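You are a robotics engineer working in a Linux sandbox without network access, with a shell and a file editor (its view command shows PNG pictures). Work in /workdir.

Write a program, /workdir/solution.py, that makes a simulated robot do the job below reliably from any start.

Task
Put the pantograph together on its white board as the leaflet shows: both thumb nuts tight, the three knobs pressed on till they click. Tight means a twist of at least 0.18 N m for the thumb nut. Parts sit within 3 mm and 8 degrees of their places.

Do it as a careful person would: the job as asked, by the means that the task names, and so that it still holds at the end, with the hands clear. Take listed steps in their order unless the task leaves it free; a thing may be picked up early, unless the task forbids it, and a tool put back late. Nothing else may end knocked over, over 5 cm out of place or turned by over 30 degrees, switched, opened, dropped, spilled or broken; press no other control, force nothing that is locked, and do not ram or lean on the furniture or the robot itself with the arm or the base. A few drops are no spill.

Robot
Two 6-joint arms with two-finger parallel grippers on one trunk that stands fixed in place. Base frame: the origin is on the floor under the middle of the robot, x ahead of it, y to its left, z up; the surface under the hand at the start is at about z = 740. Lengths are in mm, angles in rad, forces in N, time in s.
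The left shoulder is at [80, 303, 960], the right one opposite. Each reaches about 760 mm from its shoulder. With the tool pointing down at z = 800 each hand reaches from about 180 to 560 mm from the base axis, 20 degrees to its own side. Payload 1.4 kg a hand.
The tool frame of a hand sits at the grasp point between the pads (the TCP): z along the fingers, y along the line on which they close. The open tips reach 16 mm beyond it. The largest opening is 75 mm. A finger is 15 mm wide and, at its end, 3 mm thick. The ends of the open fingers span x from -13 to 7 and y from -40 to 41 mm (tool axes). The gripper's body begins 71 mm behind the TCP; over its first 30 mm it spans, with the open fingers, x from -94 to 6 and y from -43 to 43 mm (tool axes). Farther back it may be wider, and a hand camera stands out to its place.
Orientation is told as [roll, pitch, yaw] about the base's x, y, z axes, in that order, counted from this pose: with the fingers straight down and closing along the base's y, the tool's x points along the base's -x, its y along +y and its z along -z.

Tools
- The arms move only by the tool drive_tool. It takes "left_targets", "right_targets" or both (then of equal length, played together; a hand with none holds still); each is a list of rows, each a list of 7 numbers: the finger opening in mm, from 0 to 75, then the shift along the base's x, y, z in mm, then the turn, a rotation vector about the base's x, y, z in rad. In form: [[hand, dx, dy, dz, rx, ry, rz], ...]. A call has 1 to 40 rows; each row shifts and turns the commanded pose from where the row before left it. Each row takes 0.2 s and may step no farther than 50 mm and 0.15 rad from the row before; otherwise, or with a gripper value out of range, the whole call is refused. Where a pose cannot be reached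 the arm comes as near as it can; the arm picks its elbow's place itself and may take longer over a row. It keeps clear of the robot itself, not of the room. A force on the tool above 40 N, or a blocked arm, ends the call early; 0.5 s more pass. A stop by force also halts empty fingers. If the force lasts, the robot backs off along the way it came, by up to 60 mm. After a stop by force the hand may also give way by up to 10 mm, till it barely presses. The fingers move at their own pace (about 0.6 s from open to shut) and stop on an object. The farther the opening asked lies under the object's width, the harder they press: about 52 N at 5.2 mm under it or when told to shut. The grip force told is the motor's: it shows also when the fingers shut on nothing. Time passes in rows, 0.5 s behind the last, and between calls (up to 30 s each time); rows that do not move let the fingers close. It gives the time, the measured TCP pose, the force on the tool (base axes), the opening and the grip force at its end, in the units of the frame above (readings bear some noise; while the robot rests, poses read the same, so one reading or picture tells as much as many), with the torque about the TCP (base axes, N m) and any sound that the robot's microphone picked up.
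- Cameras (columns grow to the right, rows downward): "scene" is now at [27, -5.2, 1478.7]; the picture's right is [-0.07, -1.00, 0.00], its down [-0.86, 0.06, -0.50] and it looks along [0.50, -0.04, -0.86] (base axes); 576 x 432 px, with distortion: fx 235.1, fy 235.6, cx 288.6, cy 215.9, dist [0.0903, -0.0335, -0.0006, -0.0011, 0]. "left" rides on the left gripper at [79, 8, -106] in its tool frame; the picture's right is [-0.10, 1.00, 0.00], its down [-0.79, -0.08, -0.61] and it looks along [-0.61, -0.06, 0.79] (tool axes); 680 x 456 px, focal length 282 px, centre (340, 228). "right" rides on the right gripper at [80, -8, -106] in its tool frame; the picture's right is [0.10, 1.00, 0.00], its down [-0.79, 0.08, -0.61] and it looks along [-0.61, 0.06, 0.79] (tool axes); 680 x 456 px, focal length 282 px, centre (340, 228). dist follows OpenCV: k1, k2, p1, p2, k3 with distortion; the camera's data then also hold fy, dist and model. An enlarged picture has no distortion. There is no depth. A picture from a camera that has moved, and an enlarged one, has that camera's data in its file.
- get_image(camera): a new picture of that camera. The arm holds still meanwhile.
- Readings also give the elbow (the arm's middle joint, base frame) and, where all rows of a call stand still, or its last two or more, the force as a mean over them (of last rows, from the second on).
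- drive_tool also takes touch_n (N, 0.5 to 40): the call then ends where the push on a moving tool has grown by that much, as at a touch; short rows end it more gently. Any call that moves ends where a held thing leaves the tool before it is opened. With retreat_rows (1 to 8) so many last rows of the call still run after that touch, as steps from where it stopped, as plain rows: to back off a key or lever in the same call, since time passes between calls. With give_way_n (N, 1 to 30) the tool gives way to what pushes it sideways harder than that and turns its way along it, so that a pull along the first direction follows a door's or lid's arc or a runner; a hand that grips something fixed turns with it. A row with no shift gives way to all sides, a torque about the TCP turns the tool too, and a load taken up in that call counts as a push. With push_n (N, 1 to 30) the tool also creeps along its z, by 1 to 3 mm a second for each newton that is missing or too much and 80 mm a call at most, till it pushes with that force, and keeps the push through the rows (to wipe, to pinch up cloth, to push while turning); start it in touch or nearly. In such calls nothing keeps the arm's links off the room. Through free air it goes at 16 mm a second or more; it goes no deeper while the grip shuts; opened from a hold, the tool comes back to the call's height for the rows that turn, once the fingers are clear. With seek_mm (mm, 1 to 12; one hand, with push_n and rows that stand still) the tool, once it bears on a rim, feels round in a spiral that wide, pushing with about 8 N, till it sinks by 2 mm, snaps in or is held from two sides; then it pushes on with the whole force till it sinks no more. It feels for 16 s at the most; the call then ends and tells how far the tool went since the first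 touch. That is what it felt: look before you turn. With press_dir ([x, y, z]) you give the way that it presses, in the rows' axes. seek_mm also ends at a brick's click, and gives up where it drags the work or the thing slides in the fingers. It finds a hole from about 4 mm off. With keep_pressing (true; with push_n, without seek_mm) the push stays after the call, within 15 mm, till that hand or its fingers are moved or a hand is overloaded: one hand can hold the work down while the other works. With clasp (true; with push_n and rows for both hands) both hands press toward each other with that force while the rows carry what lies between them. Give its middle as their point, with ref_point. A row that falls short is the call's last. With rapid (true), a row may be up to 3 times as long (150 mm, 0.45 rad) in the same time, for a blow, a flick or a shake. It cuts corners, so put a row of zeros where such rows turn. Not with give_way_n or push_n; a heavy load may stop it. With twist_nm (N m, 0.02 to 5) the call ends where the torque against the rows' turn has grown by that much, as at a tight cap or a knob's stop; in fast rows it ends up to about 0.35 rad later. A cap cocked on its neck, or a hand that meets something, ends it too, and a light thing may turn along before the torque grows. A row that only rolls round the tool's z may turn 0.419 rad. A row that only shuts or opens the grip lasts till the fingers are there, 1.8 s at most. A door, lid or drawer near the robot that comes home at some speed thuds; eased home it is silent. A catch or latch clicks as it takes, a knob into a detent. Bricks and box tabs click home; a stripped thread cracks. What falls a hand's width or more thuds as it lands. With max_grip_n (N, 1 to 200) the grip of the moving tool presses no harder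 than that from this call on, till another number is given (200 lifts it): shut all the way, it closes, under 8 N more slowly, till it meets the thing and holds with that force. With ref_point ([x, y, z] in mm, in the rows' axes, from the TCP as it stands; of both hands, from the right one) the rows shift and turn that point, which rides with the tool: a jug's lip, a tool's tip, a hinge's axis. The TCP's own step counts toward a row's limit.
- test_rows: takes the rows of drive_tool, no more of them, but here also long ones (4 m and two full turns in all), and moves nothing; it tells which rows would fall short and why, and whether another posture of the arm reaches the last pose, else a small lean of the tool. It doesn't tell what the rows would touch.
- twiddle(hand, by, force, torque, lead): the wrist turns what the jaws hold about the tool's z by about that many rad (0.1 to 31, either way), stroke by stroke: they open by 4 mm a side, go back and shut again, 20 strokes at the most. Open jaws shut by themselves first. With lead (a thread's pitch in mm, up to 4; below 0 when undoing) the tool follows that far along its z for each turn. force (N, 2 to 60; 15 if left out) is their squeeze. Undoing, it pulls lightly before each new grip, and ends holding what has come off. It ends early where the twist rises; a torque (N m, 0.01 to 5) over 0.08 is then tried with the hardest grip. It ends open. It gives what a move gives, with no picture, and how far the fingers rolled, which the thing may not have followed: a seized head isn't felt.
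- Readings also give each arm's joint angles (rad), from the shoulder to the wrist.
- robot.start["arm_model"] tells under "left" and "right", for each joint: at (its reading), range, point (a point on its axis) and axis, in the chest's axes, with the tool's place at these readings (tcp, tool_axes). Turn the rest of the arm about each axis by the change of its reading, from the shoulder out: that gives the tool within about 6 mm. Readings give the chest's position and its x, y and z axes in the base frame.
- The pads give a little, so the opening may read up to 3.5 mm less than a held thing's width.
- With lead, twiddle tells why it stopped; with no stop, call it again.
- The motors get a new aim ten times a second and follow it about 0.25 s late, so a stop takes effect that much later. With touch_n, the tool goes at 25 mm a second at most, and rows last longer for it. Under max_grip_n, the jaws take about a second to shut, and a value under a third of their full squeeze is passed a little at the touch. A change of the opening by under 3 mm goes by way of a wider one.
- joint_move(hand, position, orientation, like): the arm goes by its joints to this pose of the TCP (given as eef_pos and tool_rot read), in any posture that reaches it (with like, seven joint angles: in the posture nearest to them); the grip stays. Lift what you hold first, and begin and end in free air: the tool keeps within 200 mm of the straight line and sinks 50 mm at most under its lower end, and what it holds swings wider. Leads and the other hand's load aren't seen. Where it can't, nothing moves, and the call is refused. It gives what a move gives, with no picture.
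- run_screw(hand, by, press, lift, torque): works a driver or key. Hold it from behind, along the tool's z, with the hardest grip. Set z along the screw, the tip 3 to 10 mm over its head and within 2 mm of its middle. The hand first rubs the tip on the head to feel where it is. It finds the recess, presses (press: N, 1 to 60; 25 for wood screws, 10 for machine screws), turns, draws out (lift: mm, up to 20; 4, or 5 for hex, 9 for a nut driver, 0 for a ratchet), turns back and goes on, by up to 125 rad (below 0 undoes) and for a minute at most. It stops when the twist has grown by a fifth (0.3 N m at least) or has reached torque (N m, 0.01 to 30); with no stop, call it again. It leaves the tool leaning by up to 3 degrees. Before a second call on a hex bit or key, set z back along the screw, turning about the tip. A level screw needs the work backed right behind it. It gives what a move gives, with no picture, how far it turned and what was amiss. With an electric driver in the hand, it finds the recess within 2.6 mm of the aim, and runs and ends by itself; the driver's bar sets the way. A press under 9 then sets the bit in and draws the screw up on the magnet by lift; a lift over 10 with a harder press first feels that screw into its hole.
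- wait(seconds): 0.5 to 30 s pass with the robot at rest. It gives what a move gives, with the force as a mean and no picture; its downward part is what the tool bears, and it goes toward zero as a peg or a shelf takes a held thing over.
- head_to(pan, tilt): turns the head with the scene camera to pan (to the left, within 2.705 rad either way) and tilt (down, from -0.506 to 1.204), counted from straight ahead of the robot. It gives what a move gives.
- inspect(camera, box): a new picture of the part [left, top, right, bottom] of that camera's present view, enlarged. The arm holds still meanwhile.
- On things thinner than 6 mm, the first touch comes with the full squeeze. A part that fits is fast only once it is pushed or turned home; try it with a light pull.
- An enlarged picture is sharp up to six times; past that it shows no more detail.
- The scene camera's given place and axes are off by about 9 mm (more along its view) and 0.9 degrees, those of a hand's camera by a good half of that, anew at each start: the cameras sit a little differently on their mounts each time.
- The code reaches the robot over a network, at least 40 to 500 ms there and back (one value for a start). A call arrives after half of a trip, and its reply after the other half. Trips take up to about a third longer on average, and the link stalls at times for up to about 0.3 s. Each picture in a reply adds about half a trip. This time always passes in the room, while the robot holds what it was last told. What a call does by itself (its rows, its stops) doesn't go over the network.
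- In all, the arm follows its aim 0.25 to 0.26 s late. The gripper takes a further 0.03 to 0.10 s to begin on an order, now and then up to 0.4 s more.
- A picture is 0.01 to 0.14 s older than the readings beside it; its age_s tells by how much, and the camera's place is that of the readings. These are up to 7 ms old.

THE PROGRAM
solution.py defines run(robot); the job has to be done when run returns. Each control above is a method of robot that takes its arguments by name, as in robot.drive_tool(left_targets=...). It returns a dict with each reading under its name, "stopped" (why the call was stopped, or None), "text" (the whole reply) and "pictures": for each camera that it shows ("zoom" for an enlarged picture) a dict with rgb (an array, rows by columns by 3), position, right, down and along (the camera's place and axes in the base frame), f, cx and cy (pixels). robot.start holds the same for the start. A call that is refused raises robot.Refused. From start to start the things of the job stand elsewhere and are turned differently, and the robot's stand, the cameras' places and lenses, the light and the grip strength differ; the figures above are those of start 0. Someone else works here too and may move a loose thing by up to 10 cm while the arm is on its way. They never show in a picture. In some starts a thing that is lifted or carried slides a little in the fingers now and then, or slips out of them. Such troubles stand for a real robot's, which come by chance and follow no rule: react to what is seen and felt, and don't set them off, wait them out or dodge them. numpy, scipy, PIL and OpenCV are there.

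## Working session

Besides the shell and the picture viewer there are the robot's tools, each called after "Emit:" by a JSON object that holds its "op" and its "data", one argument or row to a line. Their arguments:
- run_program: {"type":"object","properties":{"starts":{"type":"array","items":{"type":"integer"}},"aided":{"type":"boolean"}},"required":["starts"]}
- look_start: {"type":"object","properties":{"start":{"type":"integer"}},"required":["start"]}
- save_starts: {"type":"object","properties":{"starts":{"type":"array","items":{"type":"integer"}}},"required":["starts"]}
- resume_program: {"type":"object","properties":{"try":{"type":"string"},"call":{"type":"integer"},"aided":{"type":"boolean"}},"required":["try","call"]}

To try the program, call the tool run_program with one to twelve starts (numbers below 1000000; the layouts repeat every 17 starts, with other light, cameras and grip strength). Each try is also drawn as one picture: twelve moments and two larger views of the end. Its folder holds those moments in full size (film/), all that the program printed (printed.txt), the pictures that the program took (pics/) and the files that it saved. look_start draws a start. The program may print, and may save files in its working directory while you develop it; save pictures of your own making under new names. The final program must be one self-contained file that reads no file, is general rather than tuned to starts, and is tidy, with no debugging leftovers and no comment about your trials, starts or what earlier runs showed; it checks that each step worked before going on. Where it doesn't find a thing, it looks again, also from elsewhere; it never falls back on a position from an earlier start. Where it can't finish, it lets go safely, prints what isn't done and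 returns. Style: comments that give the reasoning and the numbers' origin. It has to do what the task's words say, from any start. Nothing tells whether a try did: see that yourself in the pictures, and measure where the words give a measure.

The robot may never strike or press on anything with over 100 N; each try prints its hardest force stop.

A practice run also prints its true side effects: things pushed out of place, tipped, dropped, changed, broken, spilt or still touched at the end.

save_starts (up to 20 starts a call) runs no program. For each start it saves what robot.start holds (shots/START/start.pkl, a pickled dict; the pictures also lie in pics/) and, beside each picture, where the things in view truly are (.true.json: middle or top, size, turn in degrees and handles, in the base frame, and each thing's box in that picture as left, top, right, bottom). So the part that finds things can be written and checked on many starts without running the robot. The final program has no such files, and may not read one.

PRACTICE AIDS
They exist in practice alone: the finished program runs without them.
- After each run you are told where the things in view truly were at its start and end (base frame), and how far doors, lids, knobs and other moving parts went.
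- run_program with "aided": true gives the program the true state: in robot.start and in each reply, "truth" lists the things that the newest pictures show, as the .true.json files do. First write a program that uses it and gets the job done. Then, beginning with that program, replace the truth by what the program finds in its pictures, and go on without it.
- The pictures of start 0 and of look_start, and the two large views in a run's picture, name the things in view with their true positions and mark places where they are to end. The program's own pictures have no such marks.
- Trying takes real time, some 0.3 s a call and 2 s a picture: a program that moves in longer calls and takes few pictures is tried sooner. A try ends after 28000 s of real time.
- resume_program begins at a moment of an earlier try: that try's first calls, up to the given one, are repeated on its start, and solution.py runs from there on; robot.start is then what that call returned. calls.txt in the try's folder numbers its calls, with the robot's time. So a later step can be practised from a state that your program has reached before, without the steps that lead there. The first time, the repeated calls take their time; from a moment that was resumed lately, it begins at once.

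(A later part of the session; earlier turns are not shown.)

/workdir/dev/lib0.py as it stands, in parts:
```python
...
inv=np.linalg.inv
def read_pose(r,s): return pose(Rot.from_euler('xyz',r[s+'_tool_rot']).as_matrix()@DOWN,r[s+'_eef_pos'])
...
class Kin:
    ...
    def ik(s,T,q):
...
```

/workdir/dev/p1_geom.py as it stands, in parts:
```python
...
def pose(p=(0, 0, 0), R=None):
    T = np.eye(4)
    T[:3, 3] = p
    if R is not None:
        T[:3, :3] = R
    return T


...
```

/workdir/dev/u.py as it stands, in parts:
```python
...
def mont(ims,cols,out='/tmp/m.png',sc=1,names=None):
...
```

```bash
cd /workdir; cat dev/p3_parts.py dev/p4_vision.py
```

```text
# The sizes of the kit and of the gripper are measured ones (outlines fitted to close pictures).
TABLE = -14.0                           # the board is 14 thick
STEP_X, STEP_Y = 94.43, 77.82           # from one joint of the pantograph to the next
HOLE_PITCH = np.hypot(STEP_X, STEP_Y)
JOINT = {name: np.array([-88.05 + i * STEP_X, j * STEP_Y]) for name, i, j in [
    ("anchor", 0, 2), ("near", 0, 0), ("lead", 0, -2), ("left", 1, 1), ("right", 1, -1), ("far", 2, 0)]}
POCKETS = ("far", "left", "right", "near")
FOOT_TOP, BAR_THICK = 20.0, 9.0
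LOWER_TOP, UPPER_TOP = FOOT_TOP + BAR_THICK, FOOT_TOP + 2 * BAR_THICK


def pin(z0, z1, tip, at=(0, 0)):
    """A steel pin, 8 thick, that tapers to the radius tip."""
    return [lathe([(4, z0), (4, z1 - 2.8), (2.6 + 0.35 * tip, z1 - 1.4), (tip, z1)], "any", at=at),
            disc(tip, z1, "any", at=at)]


def foot(colour, height, tip):
    return [box(11, 11, 0, FOOT_TOP, colour, 0.8, bevel=0.55)] + pin(FOOT_TOP, height, tip)


def knob(radius, colour):
    return [lathe([(radius, 0), (radius, 15.7), (0.85 * radius, 17.4), (0.5 * radius, 17.9), (0.1, 18)], colour, 0.6)]


def bar(holes):
    return ([box(holes[-1] + 13.8, 10, 0, BAR_THICK, "orange", 2.0, bevel=0.2)]
            + [disc(4.6, BAR_THICK, "hole", 0.8, (x, 0)) for x in holes])


BOARD = ([box(135, 195, -0.02, 0, "white", 4)]
         + [box(16.6, 16.6, 0, 5.6, "wood", 2, JOINT[name]) for name in POCKETS]
         + [lathe([(15.8, 0), (15.8, 5.2)], "dark", 2, JOINT["anchor"]),
            lathe([(10.8, 5.2), (10.8, FOOT_TOP)], "dark", 2, JOINT["anchor"])]
         + pin(FOOT_TOP, 40, 2.4, JOINT["anchor"]))

SHAPE = {
    "pivot foot": foot("red", 49, 2.4),
    "threaded foot": foot("blue", 50, 3.0),
    "long bar": bar([-HOLE_PITCH, 0, HOLE_PITCH]),
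    "short bar": bar([-HOLE_PITCH / 2, HOLE_PITCH / 2]),
    "thumb nut": [lathe([(12.6, 4.5), (13.2, 5.3), (13.2, 15.2), (12.3, 16)], "brass"),
                  disc(12.3, 16, "any", 0.8), disc(4.25, 16, "hole", 0.6)],
    "pivot knob": knob(10, "red"),
    "anchor knob": knob(13.5, "dark"),
    "lead holder": [lathe([(1, 0), (4, 8), (4, 38)], "any"), lathe([(8, 38), (8, 58)], "any"),
                    disc(8, 58, "any", 0.8)] + pin(58, 71, 2.4),
    "ring weight": [lathe([(13, 0), (13, 10)], "any"), disc(13, 10, "any", 0.8), disc(4.5, 10, "any", 0.6)],
    "holder block": [box(20, 20, 0, 44, "orange", 2.0, bevel=0.3)],
}


def finger(side, y=0.0):
    """One finger in the tool's frame: a blade with a straight front edge that thickens toward its root."""
    sections = []
    for z, front, thick in [(16, 4.3, 1.7), (15.5, 5.5, 2.1), (14, 6.1, 2.2), (6, 6.2, 3.6), (-2, 6.3, 4.9),
                            (-10, 6.4, 6.5), (-18, 6.5, 8.6), (-28, 6.6, 12.5), (-40, 7, 18), (-63, 7, 30)]:
        inner, back = 0.037 * (16 - z) - 0.1, -6 - 0.87 * (16 - z)
        sections.append([(x, side * (y + t), z) for x in (front, back) for t in (inner, thick)])
    return [Solid(np.vstack(sections[a:b + 1]), "dark" if b < 8 else None, 0.8)
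            for a, b in [(0, 3), (3, 4), (4, 5), (5, 6), (6, 7), (7, 8), (8, 9)]]


FINGERS = {side: finger(side) for side in (-1, 1)}
PALM = [box(52, 56, -120, -59, None, at=(-43, 0))]


def gripper(T, width):
    """The gripper as bodies that hide things."""
    return [(PALM, T)] + [(FINGERS[side], T @ pose([0, side * width / 2, 0])) for side in (-1, 1)]


# ---------------------------------------------------------------------------------------------
# Fitting shapes to pictures
# ---------------------------------------------------------------------------------------------

class Picture:
    """A picture without distortion, with the pose of its camera (x right, y down, z ahead)."""

    def __init__(self, data, camera):
        self.rgb, self.f, self.camera = data["rgb"], data["f"], camera
        self.centre = np.array([data["cx"], data["cy"]]) - 0.5      # pixels' middles are whole numbers
        self.size = np.array(self.rgb.shape[1::-1])

    def project(self, points):
        """Pixels and depths of points."""
        local = (points - self.camera[:3, 3]) @ self.camera[:3, :3]
        return local[..., :2] / np.maximum(local[..., 2:], 1) * self.f + self.centre, local[..., 2]

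    def holds(self, points, margin=4):
        pixels, depth = self.project(points)
        return (depth > 20) & (pixels > margin).all(-1) & (pixels < self.size - 1 - margin).all(-1)

    def on_plane(self, pixels, z):
        """Where the rays through these pixels reach the height z."""
        rays = np.c_[(pixels - self.centre) / self.f, np.ones(len(pixels))] @ self.camera[:3, :3].T
        return self.camera[:3, 3] + rays * ((z - self.camera[2, 3]) / rays[:, 2:])

    def blurred(self, sigma):
        return cv2.GaussianBlur(self.rgb.astype(np.float32), (0, 0), sigma)


def told_camera(data):
    """The pose of a camera in the base frame, as the robot tells it."""
    axes = np.array([data["right"], data["down"], data["along"]]).T
    return pose(data["position"], Rotation.from_matrix(axes).as_matrix())


def sample(image, pixels):
    return cv2.remap(image, pixels.astype(np.float32), None, cv2.INTER_LINEAR, borderMode=cv2.BORDER_REPLICATE)


def hidden(points, eye, bodies):
    """Which points cannot be seen from eye for the bodies, given as (solids, pose) pairs."""
    covered = np.zeros(len(points), bool)
    for solids, T in bodies:
        back = inv(T)
        local, local_eye = apply(back, points), apply(back, eye)
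        for solid in solids:
            if solid.hides:
                covered |= solid.covers(local, local_eye)
    return covered


class Edges:
    """The outline of a body that one picture should show."""

    def __init__(self, picture, solids, T, others):
        self.picture = picture
        eye = picture.camera[:3, 3]
        local_eye = apply(inv(T), eye)
        drawn = [solid for solid in solids if solid.colour]
        outlines = [solid.outline(local_eye) for solid in drawn]
        points, normals = (np.vstack(column) for column in zip(*outlines))
        colours = np.repeat([solid.colour for solid in drawn], [len(o[0]) for o in outlines])
        keep = picture.holds(apply(T, points))
        points, normals, colours = points[keep], normals[keep], colours[keep]
        world, outward = apply(T, points), normals @ T[:3, :3].T
        ahead = unit(eye - world)
        # An edge counts if no other piece of the body hides it, no other body comes within 2 px
        # of it, and no piece of the same colour lies behind it.
        margin = outward * (0.3 + 2 * picture.project(world)[1] / picture.f)[:, None]
        beside = np.vstack([world + margin + 2.5 * ahead, world - margin + 2.5 * ahead])
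        lost = hidden(world + 0.1 * outward + 0.6 * ahead, eye, [(solids, T)])
        lost |= hidden(beside, eye, others).reshape(2, -1).any(0)
        dark = colours == "dark"
        lost[dark] |= hidden((world + 0.5 * outward - 100 * ahead)[dark], eye,
                             [([solid for solid in drawn if solid.colour == "dark"], T)])
        self.points, self.normals = points[~lost], normals[~lost]
        self.steps = np.array([STEP[colour] for colour in colours[~lost]], np.float32)

    def linear(self, T):
        """Pixels, their outward directions, and how far a twist of T moves them that way."""
        world, normals = apply(T, self.points), self.normals @ T[:3, :3].T
        pixels, depth = self.picture.project(world)
        line = (normals @ self.picture.camera[:3, :3])[:, :2]
        gain = normals * (self.picture.f / np.maximum(depth * norm(line, axis=1), 1))[:, None]
        return pixels, unit(line), np.c_[gain, np.cross(world - T[:3, 3], gain)]

    @staticmethod
    def contrast(inside, outside, steps):
        step = np.log((inside + 12) / (outside + 12))       # 12 grey levels keep dark noise down
        return np.where(steps.any(-1), (step * steps).sum(-1), 0.5 * norm(step, axis=-1))

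    def rate(self, T, twists, reach):
        """For each twist of T, how well the colours reach px to both sides of the outline agree."""
        some = slice(None, None, len(self.points) // 120 + 1)
        outward = self.linear(T)[1][some] * reach
        turns = Rotation.from_rotvec(twists[:, 3:]).as_matrix() @ T[:3, :3]
        world = self.points[some] @ turns.transpose(0, 2, 1) + (T[:3, 3] + twists[:, :3])[:, None]
        pixels = self.picture.project(world)[0]
        image = self.picture.blurred(min(reach / 2, 3))
        contrast = self.contrast(sample(image, pixels - outward), sample(image, pixels + outward), self.steps[some])
        return np.tanh(contrast / 0.35).clip(-0.2, 1).mean(1) * len(self.points)

    def search(self, T, reach):
        """For each point the offset (px) of the best edge within reach, its worth (0 to 1), its row of gains."""
        pixels, outward, gains = self.linear(T)
        s = np.arange(-int(reach) - 3, int(reach) + 4)
        lines = pixels[:, None] + outward[:, None] * s[None, :, None]
        along = (outward[:, ::-1] * [1.5, -1.5])[:, None]
        image = self.picture.blurred(0.7)
        profile = sum(sample(image, lines + k * along) for k in (-1, 0, 1)) / 3
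        slope = norm(profile[:, 2:] - profile[:, :-2], axis=2)
        before, here, after = slope[:, :-2], slope[:, 1:-1], slope[:, 2:]
        contrast = self.contrast(profile[:, :-4], profile[:, 4:], self.steps[:, None])
        worth = np.tanh(np.maximum(contrast - 0.03, 0) / 0.15) * (here >= before) * (here > after)
        offset = s[2:-2] + 0.5 * (before - after) / np.minimum(before - 2 * here + after, -1e-6)
        best = (worth * np.exp(-0.5 * (s[2:-2] / reach) ** 2)).argmax(1)
        rows = np.arange(len(best))
        return offset[rows, best] * (worth[rows, best] > 0), worth[rows, best], gains


class Fit:
    """The pose T of a body, fitted to pictures.

    guess is trusted as far as spread says: standard deviations of a twist, or a matrix whose
    columns are such twists. others are the bodies that may hide it. support is the share of its
    visible outline on which an edge was found, count the number of points of that outline, and
    doubt the standard deviations that remain.
    """

    def __init__(self, pictures, solids, guess, spread, others=()):
        self.spread = np.diag(spread) if np.ndim(spread) == 1 else spread
        self.T, self.guess, self.support, self.count = guess, guess, 0.0, 0
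        self.doubt = norm(self.spread, axis=1)
        self.x = np.zeros(self.spread.shape[1])             # the answer in units of the spread
        for stage in (self.roughly, self.finely, self.finely):
            edges = [Edges(picture, solids, self.T, others) for picture in pictures]
            self.edges = [e for e in edges if len(e.points)]
            if sum(len(e.points) for e in self.edges) < 12:
                self.support = 0.0
                break
            stage()

    def take(self, x):
        self.x, self.T = x, moved(self.guess, self.spread @ x)

    def roughly(self):
        """Draw poses at random, ever closer round the best ones, till they agree to a pixel or two."""
        random = np.random.default_rng(0)
        gains = np.vstack([e.linear(self.guess)[2] for e in self.edges]) @ self.spread
        best, scatter = np.zeros((1, len(self.x))), np.eye(len(self.x)) * 1.2
        for _ in range(7):
            blur = np.sqrt(((gains @ scatter) ** 2).sum(1).mean())
            if blur < 1.2:
                break
            draws = best[random.integers(len(best), size=500)] + random.normal(size=(500, len(self.x))) @ scatter.T
            draws = np.vstack([best, draws])
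            reach = np.clip(blur / 3, 1.5, 20)
            score = sum(e.rate(self.guess, draws @ self.spread.T, reach) for e in self.edges) / len(gains)
            best = draws[np.argsort(0.002 * (draws ** 2).sum(1) - score)[:14]]
            scatter = np.linalg.cholesky(0.5 * np.cov(best.T) + 0.04 * scatter @ scatter.T)
        self.take(best[0])

    def finely(self):
        """Robust least squares on the nearest edges."""
        for reach in (5, 2.5) if self.count == 0 else (2.5,):
            offset, worth, gains = (np.concatenate(c) for c in zip(*(e.search(self.T, reach) for e in self.edges)))
            # The shapes are true to about 0.1 mm, an edge is found to about 0.3 px.
            noise = np.hypot(0.3, 0.1 * norm(gains[:, :3], axis=1))
            A, step = gains @ self.spread, np.zeros(len(self.x))
            for width in (reach / 2, reach / 4, 0, 0):
                miss = (offset - A @ step) / np.maximum(width, noise)
                weight = worth / (1 + miss ** 2) / (2 * noise) ** 2     # neighbours err alike: count one in four
                normal = A.T @ (A * weight[:, None]) + np.eye(len(step))
                step = np.linalg.solve(normal, A.T @ (weight * offset) - self.x)
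            self.take(self.x + step)
        self.found = (worth > 0.15) & (abs(offset - A @ step) < 2.5 * noise)
        self.support, self.count = self.found.mean(), len(offset)
        self.covariance = self.spread @ inv(normal) @ self.spread.T
        self.doubt = np.sqrt(np.diag(self.covariance))


def spread_about(T, frame, deviations):
    """The spread of T if it shifts along and turns about the axes of another frame."""
    axes = frame[:3, :3]
    lever = np.cross(axes.T, T[:3, 3] - frame[:3, 3]).T
    return np.block([[axes, lever], [np.zeros((3, 3)), axes]]) * deviations
```

```bash
cd /workdir; cat dev/lib0.py dev/g0.py dev/u.py dev/t1.py; cat mont.py
```

```text
import numpy as np, pickle, time, cv2
from scipy.spatial.transform import Rotation as Rot
DOWN=np.diag([-1.,1,-1])
J=[0,1,3,4,5,6]
def rv(v): return cv2.Rodrigues(np.asarray(v,float))[0]
def logr(R): return Rot.from_matrix(R).as_rotvec()
def pose(R=None,p=(0,0,0)):
    T=np.eye(4)
    if R is not None: T[:3,:3]=R
    T[:3,3]=p
    return T
inv=np.linalg.inv
def read_pose(r,s): return pose(Rot.from_euler('xyz',r[s+'_tool_rot']).as_matrix()@DOWN,r[s+'_eef_pos'])
def tool(yaw,lean,p): return pose(rv([0,0,yaw])@rv([0,-lean,0])@DOWN,p)
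class Kin:
    def __init__(s,start,side):
        m=start['arm_model'][side]
        c=np.array([0,0,960.])
        s.at=np.array(m['at'])[J]; s.rng=np.array(m['range'])[J]
        s.pt=np.array(m['point'])[J]+c; s.ax=np.array(m['axis'])[J]; s.ax/=np.linalg.norm(s.ax,axis=1)[:,None]
        s.T0=pose(Rot.from_matrix(np.array(m['tool_axes']).T).as_matrix(),np.array(m['tcp'])+c)
    def fk(s,q,jac=False):
        T=np.eye(4); A=[];P=[]
        for i in range(6):
            A.append(T[:3,:3]@s.ax[i]); P.append(T[:3,:3]@s.pt[i]+T[:3,3])
            R=rv(s.ax[i]*(q[i]-s.at[i])); T=T@pose(R,s.pt[i]-R@s.pt[i])
        T=T@s.T0
        if not jac: return T
        A=np.array(A);P=np.array(P)
        s.A,s.P=A,P
        return T,np.vstack([np.cross(A,T[:3,3]-P).T,A.T])
    def ik(s,T,q):
        q=np.array(q,float); W=np.array([1,1,1,200,200,200.])
        for _ in range(60):
            F,Jm=s.fk(q,True)
            e=np.r_[T[:3,3]-F[:3,3],logr(T[:3,:3]@F[:3,:3].T)]*W
            if np.linalg.norm(e)<1e-3: break
            Jm=Jm*W[:,None]
            d=np.linalg.solve(Jm.T@Jm+4*np.eye(6),Jm.T@e)
            q=np.clip(q+d*min(1,0.3/abs(d).max()),s.rng[:,0],s.rng[:,1])
        return q,np.linalg.norm(e)
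class Arm:
    def __init__(s,robot,side):
        s.robot=robot;s.side=side;s.k=Kin(robot.start,side);s.r=robot.start
        s.cmd=read_pose(s.r,side); s.w=75; s.qc=s.k.ik(s.cmd,s.k.at)[0]
    def T(s): return read_pose(s.r,s.side)
    def q(s): return s.k.ik(s.T(),np.array(s.r[s.side+'_joint angles'])[J])[0]
    def play(s,Ts,**kw):
        rows=[]
        for T in Ts:
            rows.append([float(s.w)]+list(map(float,T[:3,3]-s.cmd[:3,3]))+list(map(float,logr(T[:3,:3]@s.cmd[:3,:3].T)))); s.cmd=T
        for i in range(0,len(rows),40):
            s.r=s.robot.drive_tool(**{s.side+'_targets':rows[i:i+40]},**kw)
            if s.r['stopped']: print('STOP',s.r['stopped']); break
        s.qc=s.k.ik(s.cmd,np.array(s.r[s.side+'_joint angles'])[J])[0]
        return s.r
    def go(s,T,step=30,**kw):
        d=T[:3,3]-s.cmd[:3,3]; w=logr(T[:3,:3]@s.cmd[:3,:3].T)
        n=int(max(np.linalg.norm(d)/step,np.linalg.norm(w)/0.12))+1
        return s.play([pose(rv(w*i/n)@s.cmd[:3,:3],s.cmd[:3,3]+d*i/n) for i in range(1,n+1)],**kw)
np.set_printoptions(precision=2,suppress=True,linewidth=200)
import pickle
for f in('p1_geom','p2_solid','p3_parts','p4_vision'): exec(open(f'/workdir/dev/{f}.py').read())
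from u import mont
np.set_printoptions(precision=2,suppress=True,linewidth=200)
def draw(fit,k=0,gam=.7):
    e=fit.edges[k]; im=(255*(e.picture.rgb/255)**gam).astype(np.uint8); o=sum(len(x.points) for x in fit.edges[:k])
    for u,g in zip(e.linear(fit.T)[0],fit.found[o:]): cv2.circle(im,tuple(int(v*16) for v in u),16,(0,255,0) if g else (255,0,255),-1,cv2.LINE_AA,4)
    return im
def shape_fit(build,g0,sd,views,iters=5):
    """views: list of [pictures, guess, spread, others, extra]; joint fit of shape parameters"""
    g0=np.array(g0,float);sd=np.array(sd,float);g=g0.copy();fits=[None]*len(views)
    for it in range(iters):
        H=np.eye(len(g));b=-(g-g0)/sd; cache={}
        for vi,(pics,guess,spread,others,*ex) in enumerate(views):
            key=tuple(ex)
            if key not in cache: cache[key]=(build(g,*ex),[build(g+np.eye(len(g))[k]*.02,*ex) for k in range(len(g))])
            S,Sd=cache[key]
            if fits[vi] is None: F=fits[vi]=Fit(pics,S,guess,spread,others)
            F=fits[vi]; F.edges=[Edges(p,S,F.T,others) for p in pics]; F.count=0; F.finely()
            reach=[14,9,5,3,3,3,3,3][it]
            off,wo,G=(np.concatenate(c) for c in zip(*(e.search(F.T,reach) for e in F.edges)))
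            P=np.vstack([e.points for e in F.edges]);N=np.vstack([e.normals for e in F.edges])
            sup=lambda S:np.array([(N@s.points.T).max(1)-(N*P).sum(1) for s in S])
            s0=sup(S); own=(abs(s0)+np.array([np.maximum((P@s.faces[:,:3].T+s.faces[:,3]).max(1),0) for s in S])).argmin(0); r=np.arange(len(P))
            k=norm(G[:,:3],axis=1)
            B=np.array([(sup(x)-s0)[own,r]/.02 for x in Sd]).T*k[:,None]*sd; A=G@F.spread
            w=wo/(1+(off/(reach/4))**2)/.7**2
            Haa=A.T@(A*w[:,None])+np.eye(A.shape[1]); Hba=B.T@(A*w[:,None]); K=Hba@inv(Haa)
            H+=B.T@(B*w[:,None])-K@Hba.T; b+=B.T@(w*off)-K@(A.T@(w*off)-F.x)
        if it<iters-1: g+=np.linalg.solve(H,b)*sd
    return g,np.sqrt(np.diag(inv(H)))*sd,fits
import numpy as np,cv2
from PIL import Image
def mont(ims,cols,out='/tmp/m.png',sc=1,names=None):
    ims=[cv2.resize(np.ascontiguousarray(i),None,fx=sc,fy=sc,interpolation=cv2.INTER_AREA if sc<1 else cv2.INTER_CUBIC) for i in ims]
    h=max(i.shape[0] for i in ims);w=max(i.shape[1] for i in ims)
    M=np.zeros((h*((len(ims)+cols-1)//cols),w*cols,3),np.uint8)
    for k,i in enumerate(ims):
        if names: cv2.putText(i,str(names[k]),(3,14),0,.5,(255,255,0),1)
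        M[k//cols*h:k//cols*h+i.shape[0],k%cols*w:k%cols*w+i.shape[1]]=i
    Image.fromarray(M).save(out)
from g0 import *
import time
out=pickle.load(open('fix5b.pkl','rb'))
MN={'left':pose([79.4,7.9,-106.9],rot([-.4963,-.548,1.6018])),'right':pose([79.4,-7.8,-106.4],rot([-.5335,-.484,1.4155]))}
OPEN=finger(-1,37.5)+finger(1,37.5)
for st in out:
    D=pickle.load(open(f'../runs/005_start{st}/log.pkl','rb')); B=pose(np.r_[D['bc']+[10,8],754]); o=[];t=time.time();E={'left':[],'right':[]}
    for r,l in list(zip(out[st]['res'],D['log']))[::4]:
        M=MN[r['side']]; F=Fit([Picture(l['pic'],M)],OPEN,np.eye(4),spread_about(np.eye(4),M,[4,4,6,.005,.005,.005])); M=inv(F.T)@M; E[r['side']].append(np.r_[F.T[:3,3],F.support])
        C=inv(B)@r['Cr']; F=Fit([Picture(l['pic'],C)],BOARD,np.eye(4),spread_about(np.eye(4),C,[10,10,10,.05,.05,.05]),gripper(C@inv(M),75))
        o.append(f"{F.support:.2f}/{norm(gap(inv(F.T)@C,r['C'])[:3]):.1f}")
    print(st,round(time.time()-t,1),*o); print([(np.median(e,0),np.std(e,0)) for e in E.values()])
import sys
from PIL import Image
out=sys.argv[1]; cols=int(sys.argv[2]); sc=float(sys.argv[3]); fs=sys.argv[4:]
ims=[Image.open(f).convert('RGB') for f in fs]
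ims=[i.resize((int(i.width*sc),int(i.height*sc)),Image.LANCZOS) for i in ims]
w=max(i.width for i in ims); h=max(i.height for i in ims)
rows=(len(ims)+cols-1)//cols
M=Image.new('RGB',(w*cols,h*rows))
from PIL import ImageDraw
for k,i in enumerate(ims):
    ImageDraw.Draw(i).text((3,3),'/'.join(fs[k].split('/')[-3:]).replace('/pics',''),fill=(255,255,0))
    M.paste(i,((k%cols)*w,(k//cols)*h))
M.save(out)
```

```bash
cd /workdir; cat dev/b2.py; cat solution.py | tail -80
```

```text
from b0 import *
out=pickle.load(open('fix5b.pkl','rb'))
def grav(k,q):
    T,Jm=k.fk(q,True); A,P=k.A,k.P
    ms=[(1,1.3,(P[1]+P[2])/2),(2,1.0,(P[2]+P[3])/2),(3,.45,(P[3]+P[4])/2),(4,.4,P[5]),(5,.7,T[:3,3]+T[:3,:3]@[-35,0,-100])]
    t=np.zeros(6)
    for j,m,c in ms:
        for i in range(j+1): t[i]+=A[i]@np.cross(c-P[i],[0,0,-m*9.81e-3])
    return t
for st,o in out.items():
  for s in('left','right'):
    k=Kin(o['start'],s)
    R=[r for r in o['res'] if r['side']==s and r['good']>0.85 and r['info']['sd'][:3].max()<1.5]
    Ms=[inv(read_pose(r['r'],s))@r['Cr'] for r in R]; M=pose(Rot.from_matrix([m[:3,:3] for m in Ms]).mean().as_matrix(),np.mean([m[:3,3] for m in Ms],0))
    qj=np.array([np.array(r['r'][s+'_joint angles'])[J] for r in R])
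    qe=np.array([k.ik(read_pose(r['r'],s),q)[0] for r,q in zip(R,qj)])
    qc=np.array([k.ik(r['Cr']@inv(M),q)[0] for r,q in zip(R,qj)])
    tau=np.array([grav(k,q) for q in qj])
    Tt=[o['B']@r['C']@inv(M) for r in R]
    line=f'{st} {s} {len(R)}'
    for nm,Q in(('j',qj),('e',qe),('c',qc)):
        sd=np.r_[[.05]*6,[.01]*6,[5]*3,[.01]*3,[1]*3]
        def f(x):
            x=x*sd; e=[]
            for q,t,T in zip(Q,tau,Tt):
                F=pose(None,x[18:21])@k.fk(q+x[:6]+x[6:12]*t)@pose(rv(x[15:18]),x[12:15])
                e.append(np.r_[(F[:3,3]-T[:3,3])/.5,logr(F[:3,:3]@T[:3,:3].T)/.003])
            return np.r_[np.ravel(e),x/sd]
        so=least_squares(f,np.zeros(21),loss='soft_l1'); e=so.fun[:-21].reshape(-1,6)*np.r_[[.5]*3,[3]*3]
        line+=f' {nm}{e.std(0)}'
    x=so.x*sd
    print(line); print('    off',x[:6]*1000,'comp',x[6:12]*1000,'cam',x[12:15],x[15:18]*1000,'base',x[18:])
    if st==3 and s=='right':
        for q,t,ee in zip(Q,tau,e):
            print('      ',-np.linalg.solve(k.fk(q,True)[1],ee*np.r_[1,1,1,[1e-3]*3])*1000,t,q)
class Kin:
    def __init__(s,start,side):
        m=start['arm_model'][side]
        c=np.array([0,0,960.])
        s.at=np.array(m['at'])[J]; s.rng=np.array(m['range'])[J]
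        s.pt=np.array(m['point'])[J]+c; s.ax=np.array(m['axis'])[J]; s.ax/=np.linalg.norm(s.ax,axis=1)[:,None]
        s.T0=pose(Rot.from_matrix(np.array(m['tool_axes']).T).as_matrix(),np.array(m['tcp'])+c)
    def fk(s,q,jac=False):
        T=np.eye(4); A=[];P=[]
        for i in range(6):
            A.append(T[:3,:3]@s.ax[i]); P.append(T[:3,:3]@s.pt[i]+T[:3,3])
            R=rv(s.ax[i]*(q[i]-s.at[i])); T=T@pose(R,s.pt[i]-R@s.pt[i])
        T=T@s.T0
        if not jac: return T
        A=np.array(A);P=np.array(P)
        s.A,s.P=A,P
        return T,np.vstack([np.cross(A,T[:3,3]-P).T,A.T])
    def ik(s,T,q):
        q=np.array(q,float); W=np.array([1,1,1,200,200,200.])
        for _ in range(60):
            F,Jm=s.fk(q,True)
            e=np.r_[T[:3,3]-F[:3,3],logr(T[:3,:3]@F[:3,:3].T)]*W
            if np.linalg.norm(e)<1e-3: break
            Jm=Jm*W[:,None]
            d=np.linalg.solve(Jm.T@Jm+4*np.eye(6),Jm.T@e)
            q=np.clip(q+d*min(1,0.3/abs(d).max()),s.rng[:,0],s.rng[:,1])
        return q,np.linalg.norm(e)
class Arm:
    def __init__(s,robot,side):
        s.robot=robot;s.side=side;s.k=Kin(robot.start,side);s.r=robot.start
        s.cmd=read_pose(s.r,side); s.w=75; s.qc=s.k.ik(s.cmd,s.k.at)[0]
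    def T(s): return read_pose(s.r,s.side)
    def q(s): return s.k.ik(s.T(),np.array(s.r[s.side+'_joint angles'])[J])[0]
    def play(s,Ts,**kw):
        rows=[]
        for T in Ts:
            rows.append([float(s.w)]+list(map(float,T[:3,3]-s.cmd[:3,3]))+list(map(float,logr(T[:3,:3]@s.cmd[:3,:3].T)))); s.cmd=T
        for i in range(0,len(rows),40):
            s.r=s.robot.drive_tool(**{s.side+'_targets':rows[i:i+40]},**kw)
            if s.r['stopped']: print('STOP',s.r['stopped']); break
        s.qc=s.k.ik(s.cmd,np.array(s.r[s.side+'_joint angles'])[J])[0]
        return s.r
    def go(s,T,step=30,**kw):
        d=T[:3,3]-s.cmd[:3,3]; w=logr(T[:3,:3]@s.cmd[:3,:3].T)
        n=int(max(np.linalg.norm(d)/step,np.linalg.norm(w)/0.12))+1
        return s.play([pose(rv(w*i/n)@s.cmd[:3,:3],s.cmd[:3,3]+d*i/n) for i in range(1,n+1)],**kw)
np.set_printoptions(precision=2,suppress=True,linewidth=200)
def run(robot):
    L=Arm(robot,'left');R=Arm(robot,'right');log={}
    def shot(tag,a,P=None,zs=(4,)):
        p=robot.get_image(camera=a.side)['pictures'][a.side]; e=dict(full=p,r={k:v for k,v in a.r.items() if k not in('pictures','truth')},z=[])
        if P is not None:
          for P1,z in zip(np.atleast_2d(P),zs):
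            X=np.array([p['right'],p['down'],p['along']])@(np.array(P1)-p['position']); u=X[:2]/X[2]*p['f']+[340,228]
            h=np.array([340,228])/z; u=np.clip(u,h,[680,456]-h)
            e['z'].append(robot.inspect(camera=a.side,box=[int(v) for v in np.r_[u-h,u+h]])['pictures']['zoom'])
        log[tag]=e
    R.go(tool(0,0,[370,-70,800]))
    L.go(tool(-1.57,.7,[370,100,860]));L.go(tool(-1.57,.7,[370,40,830]))
    for w in (75,40,20,0):
        R.w=w;R.play([R.cmd]*3); shot(f'own{w}',R,[370,-70,800],(2,))
        if w in(75,0): shot(f'side{w}',L,[[385,-60,825],[372,-60,800]],(2,4))
    for yaw in (0.6,1.57):
        R.w=40;R.go(tool(yaw,0,[370,-110,800])); shot(f'own_y{yaw}',R); shot(f'side_y{yaw}',L,[[370,-100,825],[370,-110,800]],(2,4))
    R.w=75
    R.go(tool(0,.4,[370,-250,880]))
    L.go(tool(-1.2,.6,[259,146,825])); shot('post',L,[259,146,775],(3.5,))
    L.go(tool(-.7,.3,[353,68,795])); shot('pocket',L,[353,68,752],(4.5,))
    L.go(tool(-.2,0,[330,200,850]))
    L.go(tool(-.2,0,[260,290,800])); shot('bar1',L,[[213,295,761],[333,272,761]],(4,4))
    L.go(tool(1.2,.5,[333,272,800])); shot('bar2',L,[[333,272,761]],(4,))
    L.go(tool(0,0,[300,300,900]))
    for tag,P,h in [('pfoot',[385,-292,765],815),('knob',[374,-343,749],800),('aknob',[449,-375,749],795),('ring',[477,-469,745],795),('tfoot',[380,-435,765],815),('lead',[295,-377,795],845),('nut',[318,-272,748],805)]:
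        yaw=np.arctan2(P[1]+300,P[0]-60)+(.9 if tag in('knob',) else 0)
        R.go(tool(yaw,.35,[P[0],P[1],870]));R.go(tool(yaw,.35,[P[0],P[1],h]));shot(tag,R,P,(4,));R.go(tool(yaw,.35,[P[0],P[1],870]))
    pickle.dump(log,open('log.pkl','wb'))
    R.go(tool(0,.6,[600,-330,900]))
    for x,lean in[(660,.6),(690,.6),(720,.7),(742,.8),(760,.9)]:
        T=tool(0,lean,[x,-300,760])
        print(x,lean,R.k.ik(T,R.qc),robot.test_rows(right_targets=[[75]+list(T[:3,3]-R.cmd[:3,3])+list(logr(T[:3,:3]@R.cmd[:3,:3].T))])['text'][:250])
```

View /workdir/start0/pics/000_scene.png

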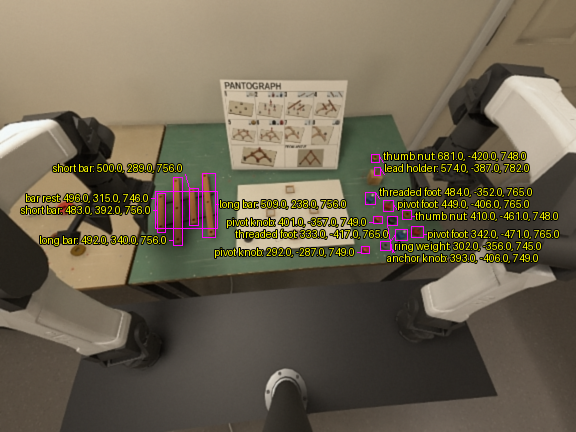

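```bash
cd /workdir; ls runs runs/006_start3 runs/002* shots/0 shots/0/pics pics; cat shots/0/pics/*scene*.true.json | head -c 5000; echo; ls runs/*/pics | head -80
```

```text
pics:

runs:
002_start0
003_start0
004_start0
004_start3
005_start0
005_start10
005_start12
005_start3
005_start7
006_start3

runs/002_start0:
calls.txt
film
film.png
pics
printed.txt
solution.py

runs/006_start3:
calls.txt
film
film.png
log.pkl
pics
printed.txt
solution.py

shots/0:
pics
start.pkl

shots/0/pics:
000_left.json
000_left.png
000_left.true.json
000_right.json
000_right.png
000_right.true.json
000_scene.json
000_scene.png
000_scene.true.json
{"time_s": 0.0, "things": [{"name": "threaded foot", "centre": [333.0, -417.0, 765.0], "size": [22.0, 22.0, 50.0], "yaw": -76.0, "tilt": 0, "foot_top_z": [740.0, 790.0], "box": [395, 229, 407, 240]}, {"name": "threaded foot", "centre": [484.0, -352.0, 765.0], "size": [22.0, 22.0, 50.0], "yaw": 39.0, "tilt": 0, "foot_top_z": [740.0, 790.0], "box": [365, 192, 375, 204]}, {"name": "pivot foot", "centre": [342.0, -471.0, 765.0], "size": [22.0, 22.0, 49.0], "yaw": 64.0, "tilt": 0, "foot_top_z": [740.0, 789.0], "box": [411, 226, 423, 237]}, {"name": "pivot foot", "centre": [449.0, -406.0, 765.0], "size": [22.0, 22.0, 49.0], "yaw": 64.0, "tilt": 0, "foot_top_z": [740.0, 789.0], "box": [383, 200, 393, 211]}, {"name": "long bar", "centre": [509.0, 238.0, 756.0], "size": [272.0, 20.0, 9.0], "yaw": 10.0, "tilt": 0, "foot_top_z": [752.0, 761.0], "box": [202, 173, 215, 237]}, {"name": "short bar", "centre": [500.0, 289.0, 756.0], "size": [150.0, 20.0, 9.0], "yaw": 10.0, "tilt": 0, "foot_top_z": [752.0, 761.0], "box": [189, 188, 198, 225]}, {"name": "long bar", "centre": [492.0, 340.0, 756.0], "size": [272.0, 20.0, 9.0], "yaw": 10.0, "tilt": 0, "foot_top_z": [752.0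, 761.0], "box": [173, 177, 182, 245]}, {"name": "short bar", "centre": [483.0, 392.0, 756.0], "size": [150.0, 20.0, 9.0], "yaw": 10.0, "tilt": 0, "foot_top_z": [752.0, 761.0], "box": [157, 193, 165, 232]}, {"name": "lead holder", "centre": [574.0, -387.0, 782.0], "size": [16.0, 16.0, 71.0], "yaw": -99.0, "tilt": 0, "foot_top_z": [746.0, 817.0], "box": [374, 167, 380, 175]}, {"name": "ring weight", "centre": [302.0, -356.0, 745.0], "size": [26.0, 26.0, 10.0], "yaw": 57.0, "tilt": 0, "foot_top_z": [740.0, 750.0], "box": [380, 241, 390, 250]}, {"name": "thumb nut", "centre": [681.0, -420.0, 748.0], "size": [27.0, 27.0, 16.0], "yaw": 154.0, "tilt": 0, "foot_top_z": [740.0, 756.0], "box": [371, 154, 379, 162]}, {"name": "thumb nut", "centre": [410.0, -461.0, 748.0], "size": [27.0, 27.0, 16.0], "yaw": 54.0, "tilt": 0, "foot_top_z": [740.0, 756.0], "box": [402, 210, 411, 219]}, {"name": "pivot knob", "centre": [292.0, -287.0, 749.0], "size": [20.0, 20.0, 18.0], "yaw": -11.0, "tilt": 0, "foot_top_z": [740.0, 758.0], "box": [361, 246, 369, 253]}, {"name": "pivot knob", "centre": [401.0, -357.0, 749.0], "size": [20.0, 20.0, 18.0], "yaw": 10.0, "tilt": 0, "foot_top_z": [740.0, 758.0], "box": [373, 216, 382, 223]}, {"name": "anchor knob", "centre": [393.0, -406.0, 749.0], "size": [27.0, 27.0, 18.0], "yaw": -72.0, "tilt": 0, "foot_top_z": [740.0, 758.0], "box": [387, 216, 397, 225]}, {"name": "bar rest", "centre": [496.0, 315.0, 746.0], "size": [200.0, 100.0, 12.0], "yaw": -80.0, "tilt": 0, "foot_top_z": [740.0, 752.0], "box": [155, 191, 217, 228]}]}
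runs/002_start0/pics:
000_left.json
000_left.png
000_right.json
000_right.png
000_scene.json
000_scene.png
001_zoom.json
001_zoom.png
002_zoom.json
002_zoom.png
003_zoom.json
003_zoom.png
004_zoom.json
004_zoom.png
005_zoom.json
005_zoom.png
006_zoom.json
006_zoom.png
007_zoom.json
007_zoom.png
008_zoom.json
008_zoom.png

runs/003_start0/pics:
000_left.json
000_left.png
000_right.json
000_right.png
000_scene.json
000_scene.png
071_right.json
071_right.png
072_zoom.json
072_zoom.png
073_zoom.json
073_zoom.png
074_zoom.json
074_zoom.png
075_zoom.json
075_zoom.png
076_zoom.json
076_zoom.png
077_zoom.json
077_zoom.png

runs/004_start0/pics:
000_left.json
000_left.png
000_right.json
000_right.png
000_scene.json
000_scene.png

runs/004_start3/pics:
000_left.json
000_left.png
000_right.json
000_right.png
000_scene.json
000_scene.png

runs/005_start0/pics:
000_left.json
000_left.png
000_right.json
000_right.png
000_scene.json
000_scene.png
004_left.json
004_left.png
007_left.json
007_left.png
010_left.json
010_left.png
012_left.json
012_left.png
015_left.json
015_left.png
017_left.json
```

```bash
cd /workdir; rm -f /tmp/m*.png; python3 mont.py /tmp/m1.png 3 0.8 runs/002_start0/pics/00[1-6]_zoom.png; cd dev; python3 -c "
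import pickle,numpy as np
from u import mont
L=pickle.load(open('../runs/006_start3/log.pkl','rb'))
ks=['post','pocket','bar1','pfoot','knob','aknob','ring','tfoot','lead','nut']
mont([L[k]['z'][0]['rgb'] for k in ks]+[L['nut']['full']['rgb'],L['side75']['full']['rgb']],4,'/tmp/m2.png',0.55,ks+['full','side'])
print(L['nut']['r']['text'])
print({k:v for k,v in L['nut']['r'].items() if k!='text'})
"
```

```text
t: 61.4
left_eef_pos: [298.0, 298.8, 900.8]
left_tool_rot: [0.009, -0.004, 0.003]
left_wrist_force: [-0.5, 0.6, -0.6]
left_moment: [0.02, -0.02, 0.01]
left_width: 75.0
left_finger_force: 0.1
left_joint angles: [0.009, 0.086, 0.0, 2.056, 0.997, 1.581, 0.012]
left_elbow: [102.0, 300.0, 1222.9]
right_eef_pos: [323.2, -271.7, 809.5]
right_tool_rot: [0.003, -0.357, 0.094]
right_wrist_force: [0.0, -0.9, 1.3]
right_moment: [0.02, 0.04, -0.02]
right_width: 75.0
right_finger_force: 0.1
right_joint angles: [0.106, 0.07, 0.0, 2.499, 0.216, 1.571, 0.01]
right_elbow: [98.1, -296.0, 1223.1]
right joints allow a turn about the tool's z of: [2.094, -2.094]
chest position: [-0.1, 0.0, 960.1]
chest axes: [[1.0, 0.0, 0.0], [0.0, 1.0, 0.0], [0.0, 0.0, 1.0]]
head pan, tilt: [0.07, 1.091]
{'stopped': None, 't': 61.4, 'left_eef_pos': [298.0, 298.8, 900.8], 'left_tool_rot': [0.009, -0.004, 0.003], 'left_wrist_force': [-0.5, 0.6, -0.6], 'left_moment': [0.02, -0.02, 0.01], 'left_width': 75.0, 'left_finger_force': 0.1, 'left_joint angles': [0.009, 0.086, 0.0, 2.056, 0.997, 1.581, 0.012], 'left_elbow': [102.0, 300.0, 1222.9], 'right_eef_pos': [323.2, -271.7, 809.5], 'right_tool_rot': [0.003, -0.357, 0.094], 'right_wrist_force': [0.0, -0.9, 1.3], 'right_moment': [0.02, 0.04, -0.02], 'right_width': 75.0, 'right_finger_force': 0.1, 'right_joint angles': [0.106, 0.07, 0.0, 2.499, 0.216, 1.571, 0.01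], 'right_elbow': [98.1, -296.0, 1223.1], "right joints allow a turn about the tool's z of": [2.094, -2.094], 'chest position': [-0.1, 0.0, 960.1], 'chest axes': [[1.0, 0.0, 0.0], [0.0, 1.0, 0.0], [0.0, 0.0, 1.0]], 'head pan, tilt': [0.07, 1.091]}
```

View /tmp/m1.png

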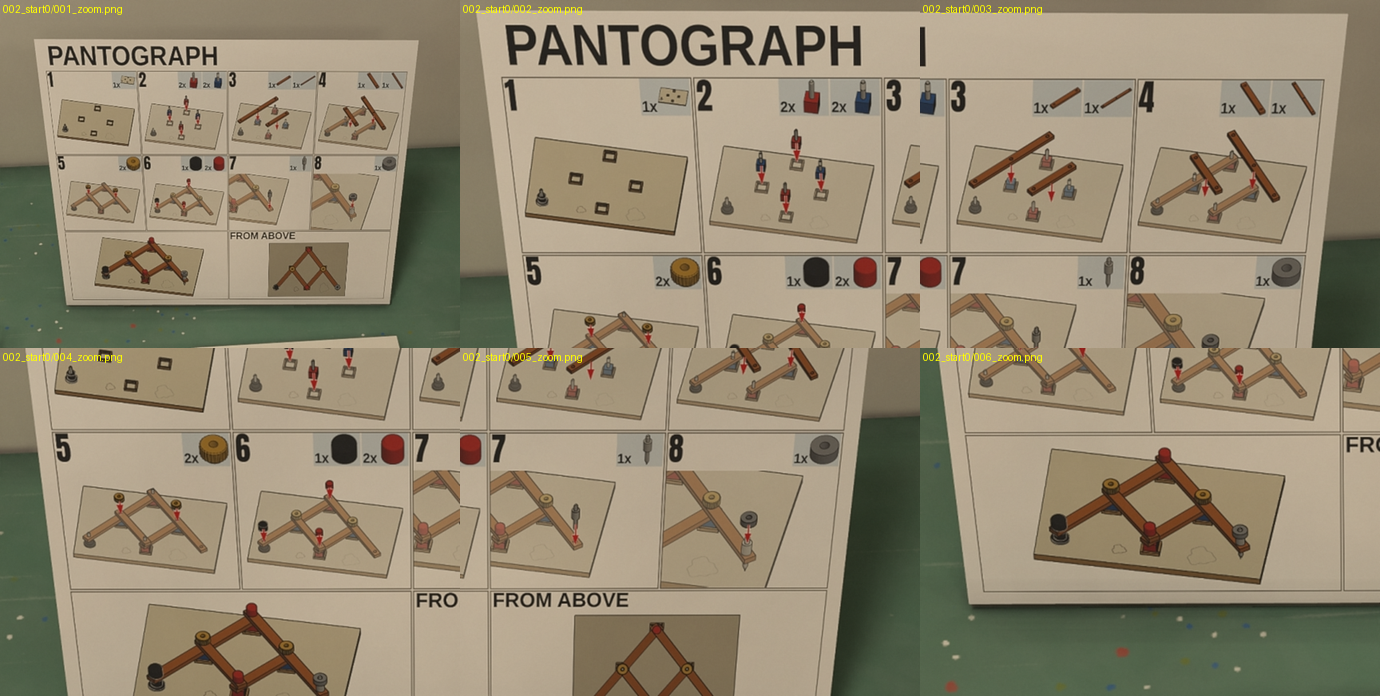

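View /tmp/m2.png

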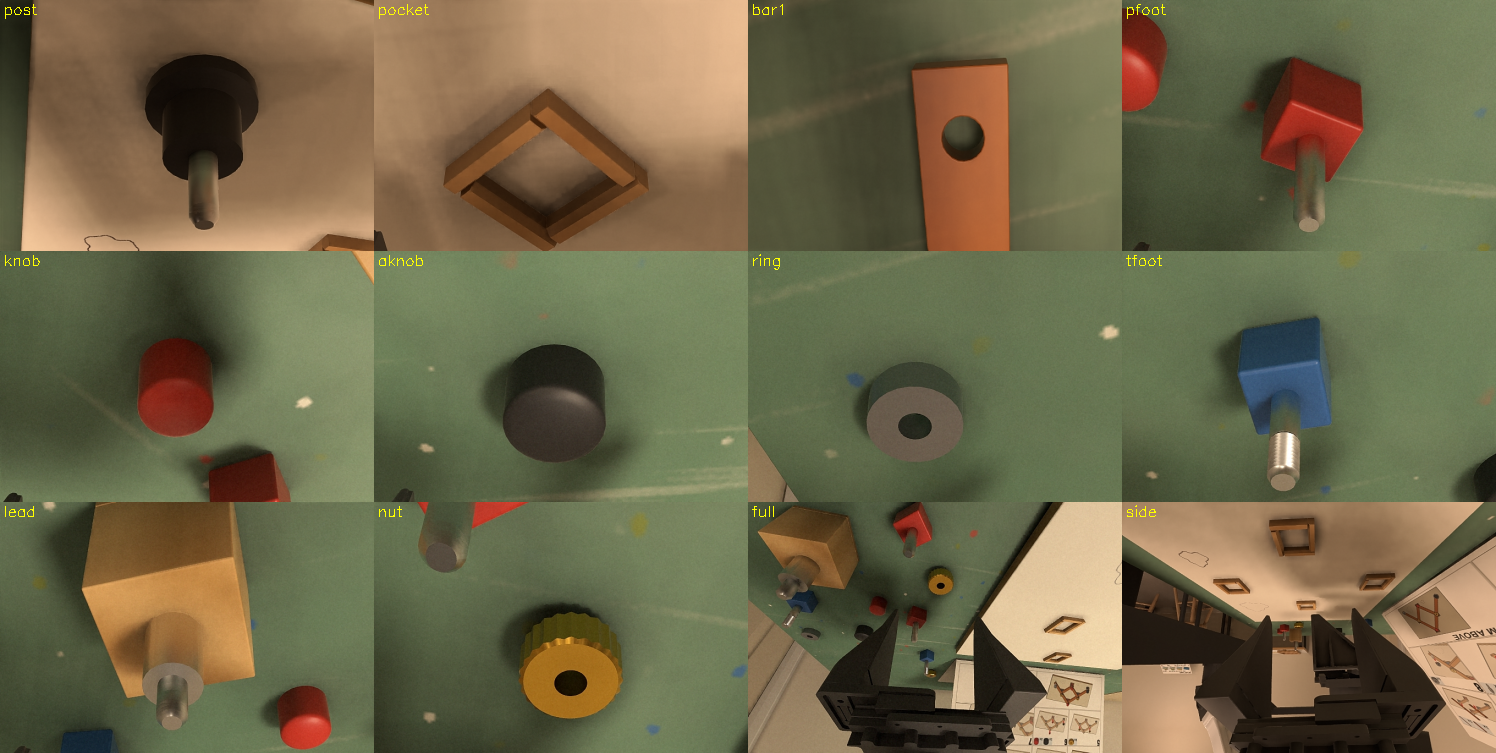

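```bash
cd /workdir/dev; export OMP_NUM_THREADS=1; cat > /tmp/h.py <<'E'
import sys; sys.path.insert(0,'/workdir/dev')
from b0 import *
out=pickle.load(open('fix5b.pkl','rb'))
A=[];B=[];C=[]
for st,o in out.items():
  for s in('left','right'):
    k=Kin(o['start'],s)
    R=[r for r in o['res'] if r['side']==s]
    Ms=[inv(read_pose(r['r'],s))@r['Cr'] for r in R]; M=pose(Rot.from_matrix([m[:3,:3] for m in Ms]).mean().as_matrix(),np.mean([m[:3,3] for m in Ms],0))
    qj=np.array([np.array(r['r'][s+'_joint angles'])[J] for r in R])
    qe=np.array([k.ik(read_pose(r['r'],s),q)[0] for r,q in zip(R,qj)])
    qc=np.array([k.ik(r['Cr']@inv(M),q)[0] for r,q in zip(R,qj)])
    A+=[(qj-qe).var(0)];B+=[(qj-qc).var(0)];C+=[(qe-qc).var(0)]
A,B,C=[np.mean(x,0)*1e6 for x in(A,B,C)]
print('joint',(A+B-C)/2,'\neef',(A+C-B)/2,'\ncam',(B+C-A)/2)
print(o['start']['arm_model']['right']); print([k for k in o['start']])
E
python3 /tmp/h.py; cat > /tmp/l.py <<'E'
import json,glob
for s in range(17):
    t={}
    for c in('scene','left','right'):
        for x in json.load(open(f'/workdir/shots/{s}/pics/000_{c}.true.json'))['things']: t[(x['name'],*x['centre'])]=x
    print(s,len(t),sorted(set(k[0] for k in t)-{'threaded foot','pivot foot','long bar','short bar','lead holder','ring weight','thumb nut','pivot knob','anchor knob'}))
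E
python3 /tmp/l.py; sed -n 1,200p e2.py | tail -40
```

```text
joint [0.36 0.26 0.26 2.08 0.36 0.36] 
eef [0.13 1.58 5.47 1.98 0.44 0.43] 
cam [ 0.93  4.37 14.    3.6   0.5   0.84]
{'at': [0.09756, -0.01012, 0.0, 1.75982, 1.39015, 1.56364, 0.09582], 'range': [[-2.58309, 3.01942], [-1.53589, 2.05949], [0.0, 0.0], [0.03491, 3.05433], [-1.53589, 1.53589], [0.03491, 3.10669], [-2.05949, 2.05949]], 'point': [[60.0, -300.0, -40.9], [79.9, -298.0, 0.0], [79.9, -298.0, 0.0], [77.3, -298.3, 264.0], [327.8, -273.8, 279.4], [367.3, -269.9, 205.5], [328.0, -273.5, 170.1]], 'axis': [[0.0, 0.0, 1.0], [-0.0973, 0.9953, 0.0], [0.0, 0.0, 0.0], [-0.0973, 0.9953, 0.0], [-0.0973, 0.9953, 0.0], [-0.9953, -0.0973, -0.0017], [0.001, 0.0073, -1.0]], 'slides': [False, False, False, False, False, False, False], 'tcp': [284.1, -272.7, 39.1], 'tool_axes': [[-1.0, -0.0017, -0.001], [-0.0017, 1.0, 0.0073], [0.001, 0.0073, -1.0]]}
['stopped', 'text', 't', 'left_eef_pos', 'left_tool_rot', 'left_wrist_force', 'left_moment', 'left_width', 'left_finger_force', 'left_joint angles', 'left_elbow', 'right_eef_pos', 'right_tool_rot', 'right_wrist_force', 'right_moment', 'right_width', 'right_finger_force', 'right_joint angles', 'right_elbow', 'chest position', 'chest axes', 'head pan, tilt', 'truth', 'arm_model']
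0 16 ['bar rest']
1 16 ['bar rest']
2 16 ['bar rest']
3 16 ['holder block']
4 16 ['bar rest']
5 16 ['bar rest']
6 16 ['bar rest']
7 16 ['pantograph board']
8 16 ['bar rest']
9 16 ['bar rest']
10 16 ['pantograph board']
11 16 ['holder block']
12 16 ['pantograph board']
13 16 ['bar rest', 'holder block']
14 16 ['pantograph board']
15 16 ['holder block']
16 16 ['holder block', 'pantograph board']
def run(robot):
    key=round(robot.start['left_eef_pos'][1])
    B={355:(447,-60),369:(347,-10),84:(347,140),104:(447,40),25:(347,40),-3:(347,-60),110:(447,90)}
    bc=np.array(B[min(B,key=lambda k:abs(k-key))],float)
    arms={s:Arm(robot,s) for s in ('left','right')}
    sg={'left':1,'right':-1}
    log=[];t0=time.time()
    def park(s): arms[s].go(tool(0,0,[300,sg[s]*420,940]))
    for s in arms: park(s)
    rng=np.random.default_rng(1)
    for s,a in arms.items():
        n=0
        while n<30:
            p=np.r_[bc+rng.uniform([-130,-140],[40,140]),rng.uniform(835,900)]
            az=np.arctan2(p[1]-300*sg[s],p[0]-60)
            lean=rng.uniform(0,0.8)*(n%2)
            T=tool(az+rng.uniform(-1,1)*(1.6 if lean==0 else 0.6),lean,p)
            q,e=a.k.ik(T,a.qc)
            if e>0.1 or q[2]<0.3: continue
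            a.go(T,step=40)
            pic=robot.get_image(camera=s)['pictures'][s]
            log.append(dict(side=s,pic=pic,r={k:v for k,v in a.r.items() if k not in('pictures','truth')},cmd=a.cmd.copy()))
            n+=1
        for d in [(3,0,0),(3,0,0),(-3,0,0),(-3,0,0),(-3,0,0),(0,3,0),(0,3,0),(0,-3,0),(0,-3,0),(0,-3,0)]:
            a.go(pose(rv([0,0,d[0]*0.005]))@pose(a.cmd[:3,:3])*1+pose(np.zeros((3,3)),a.cmd[:3,3]+d)-pose(np.zeros((3,3))))
            pic=robot.get_image(camera=s)['pictures'][s]
            log.append(dict(side=s,pic=pic,r={k:v for k,v in a.r.items() if k not in('pictures','truth')},cmd=a.cmd.copy()))
        a.go(pose(a.cmd[:3,:3],np.r_[a.cmd[:2,3],920]))
        park(s)
    pickle.dump(dict(log=log,bc=bc,start=robot.start),open('log.pkl','wb'))
    print(t0,time.time()-t0)
```

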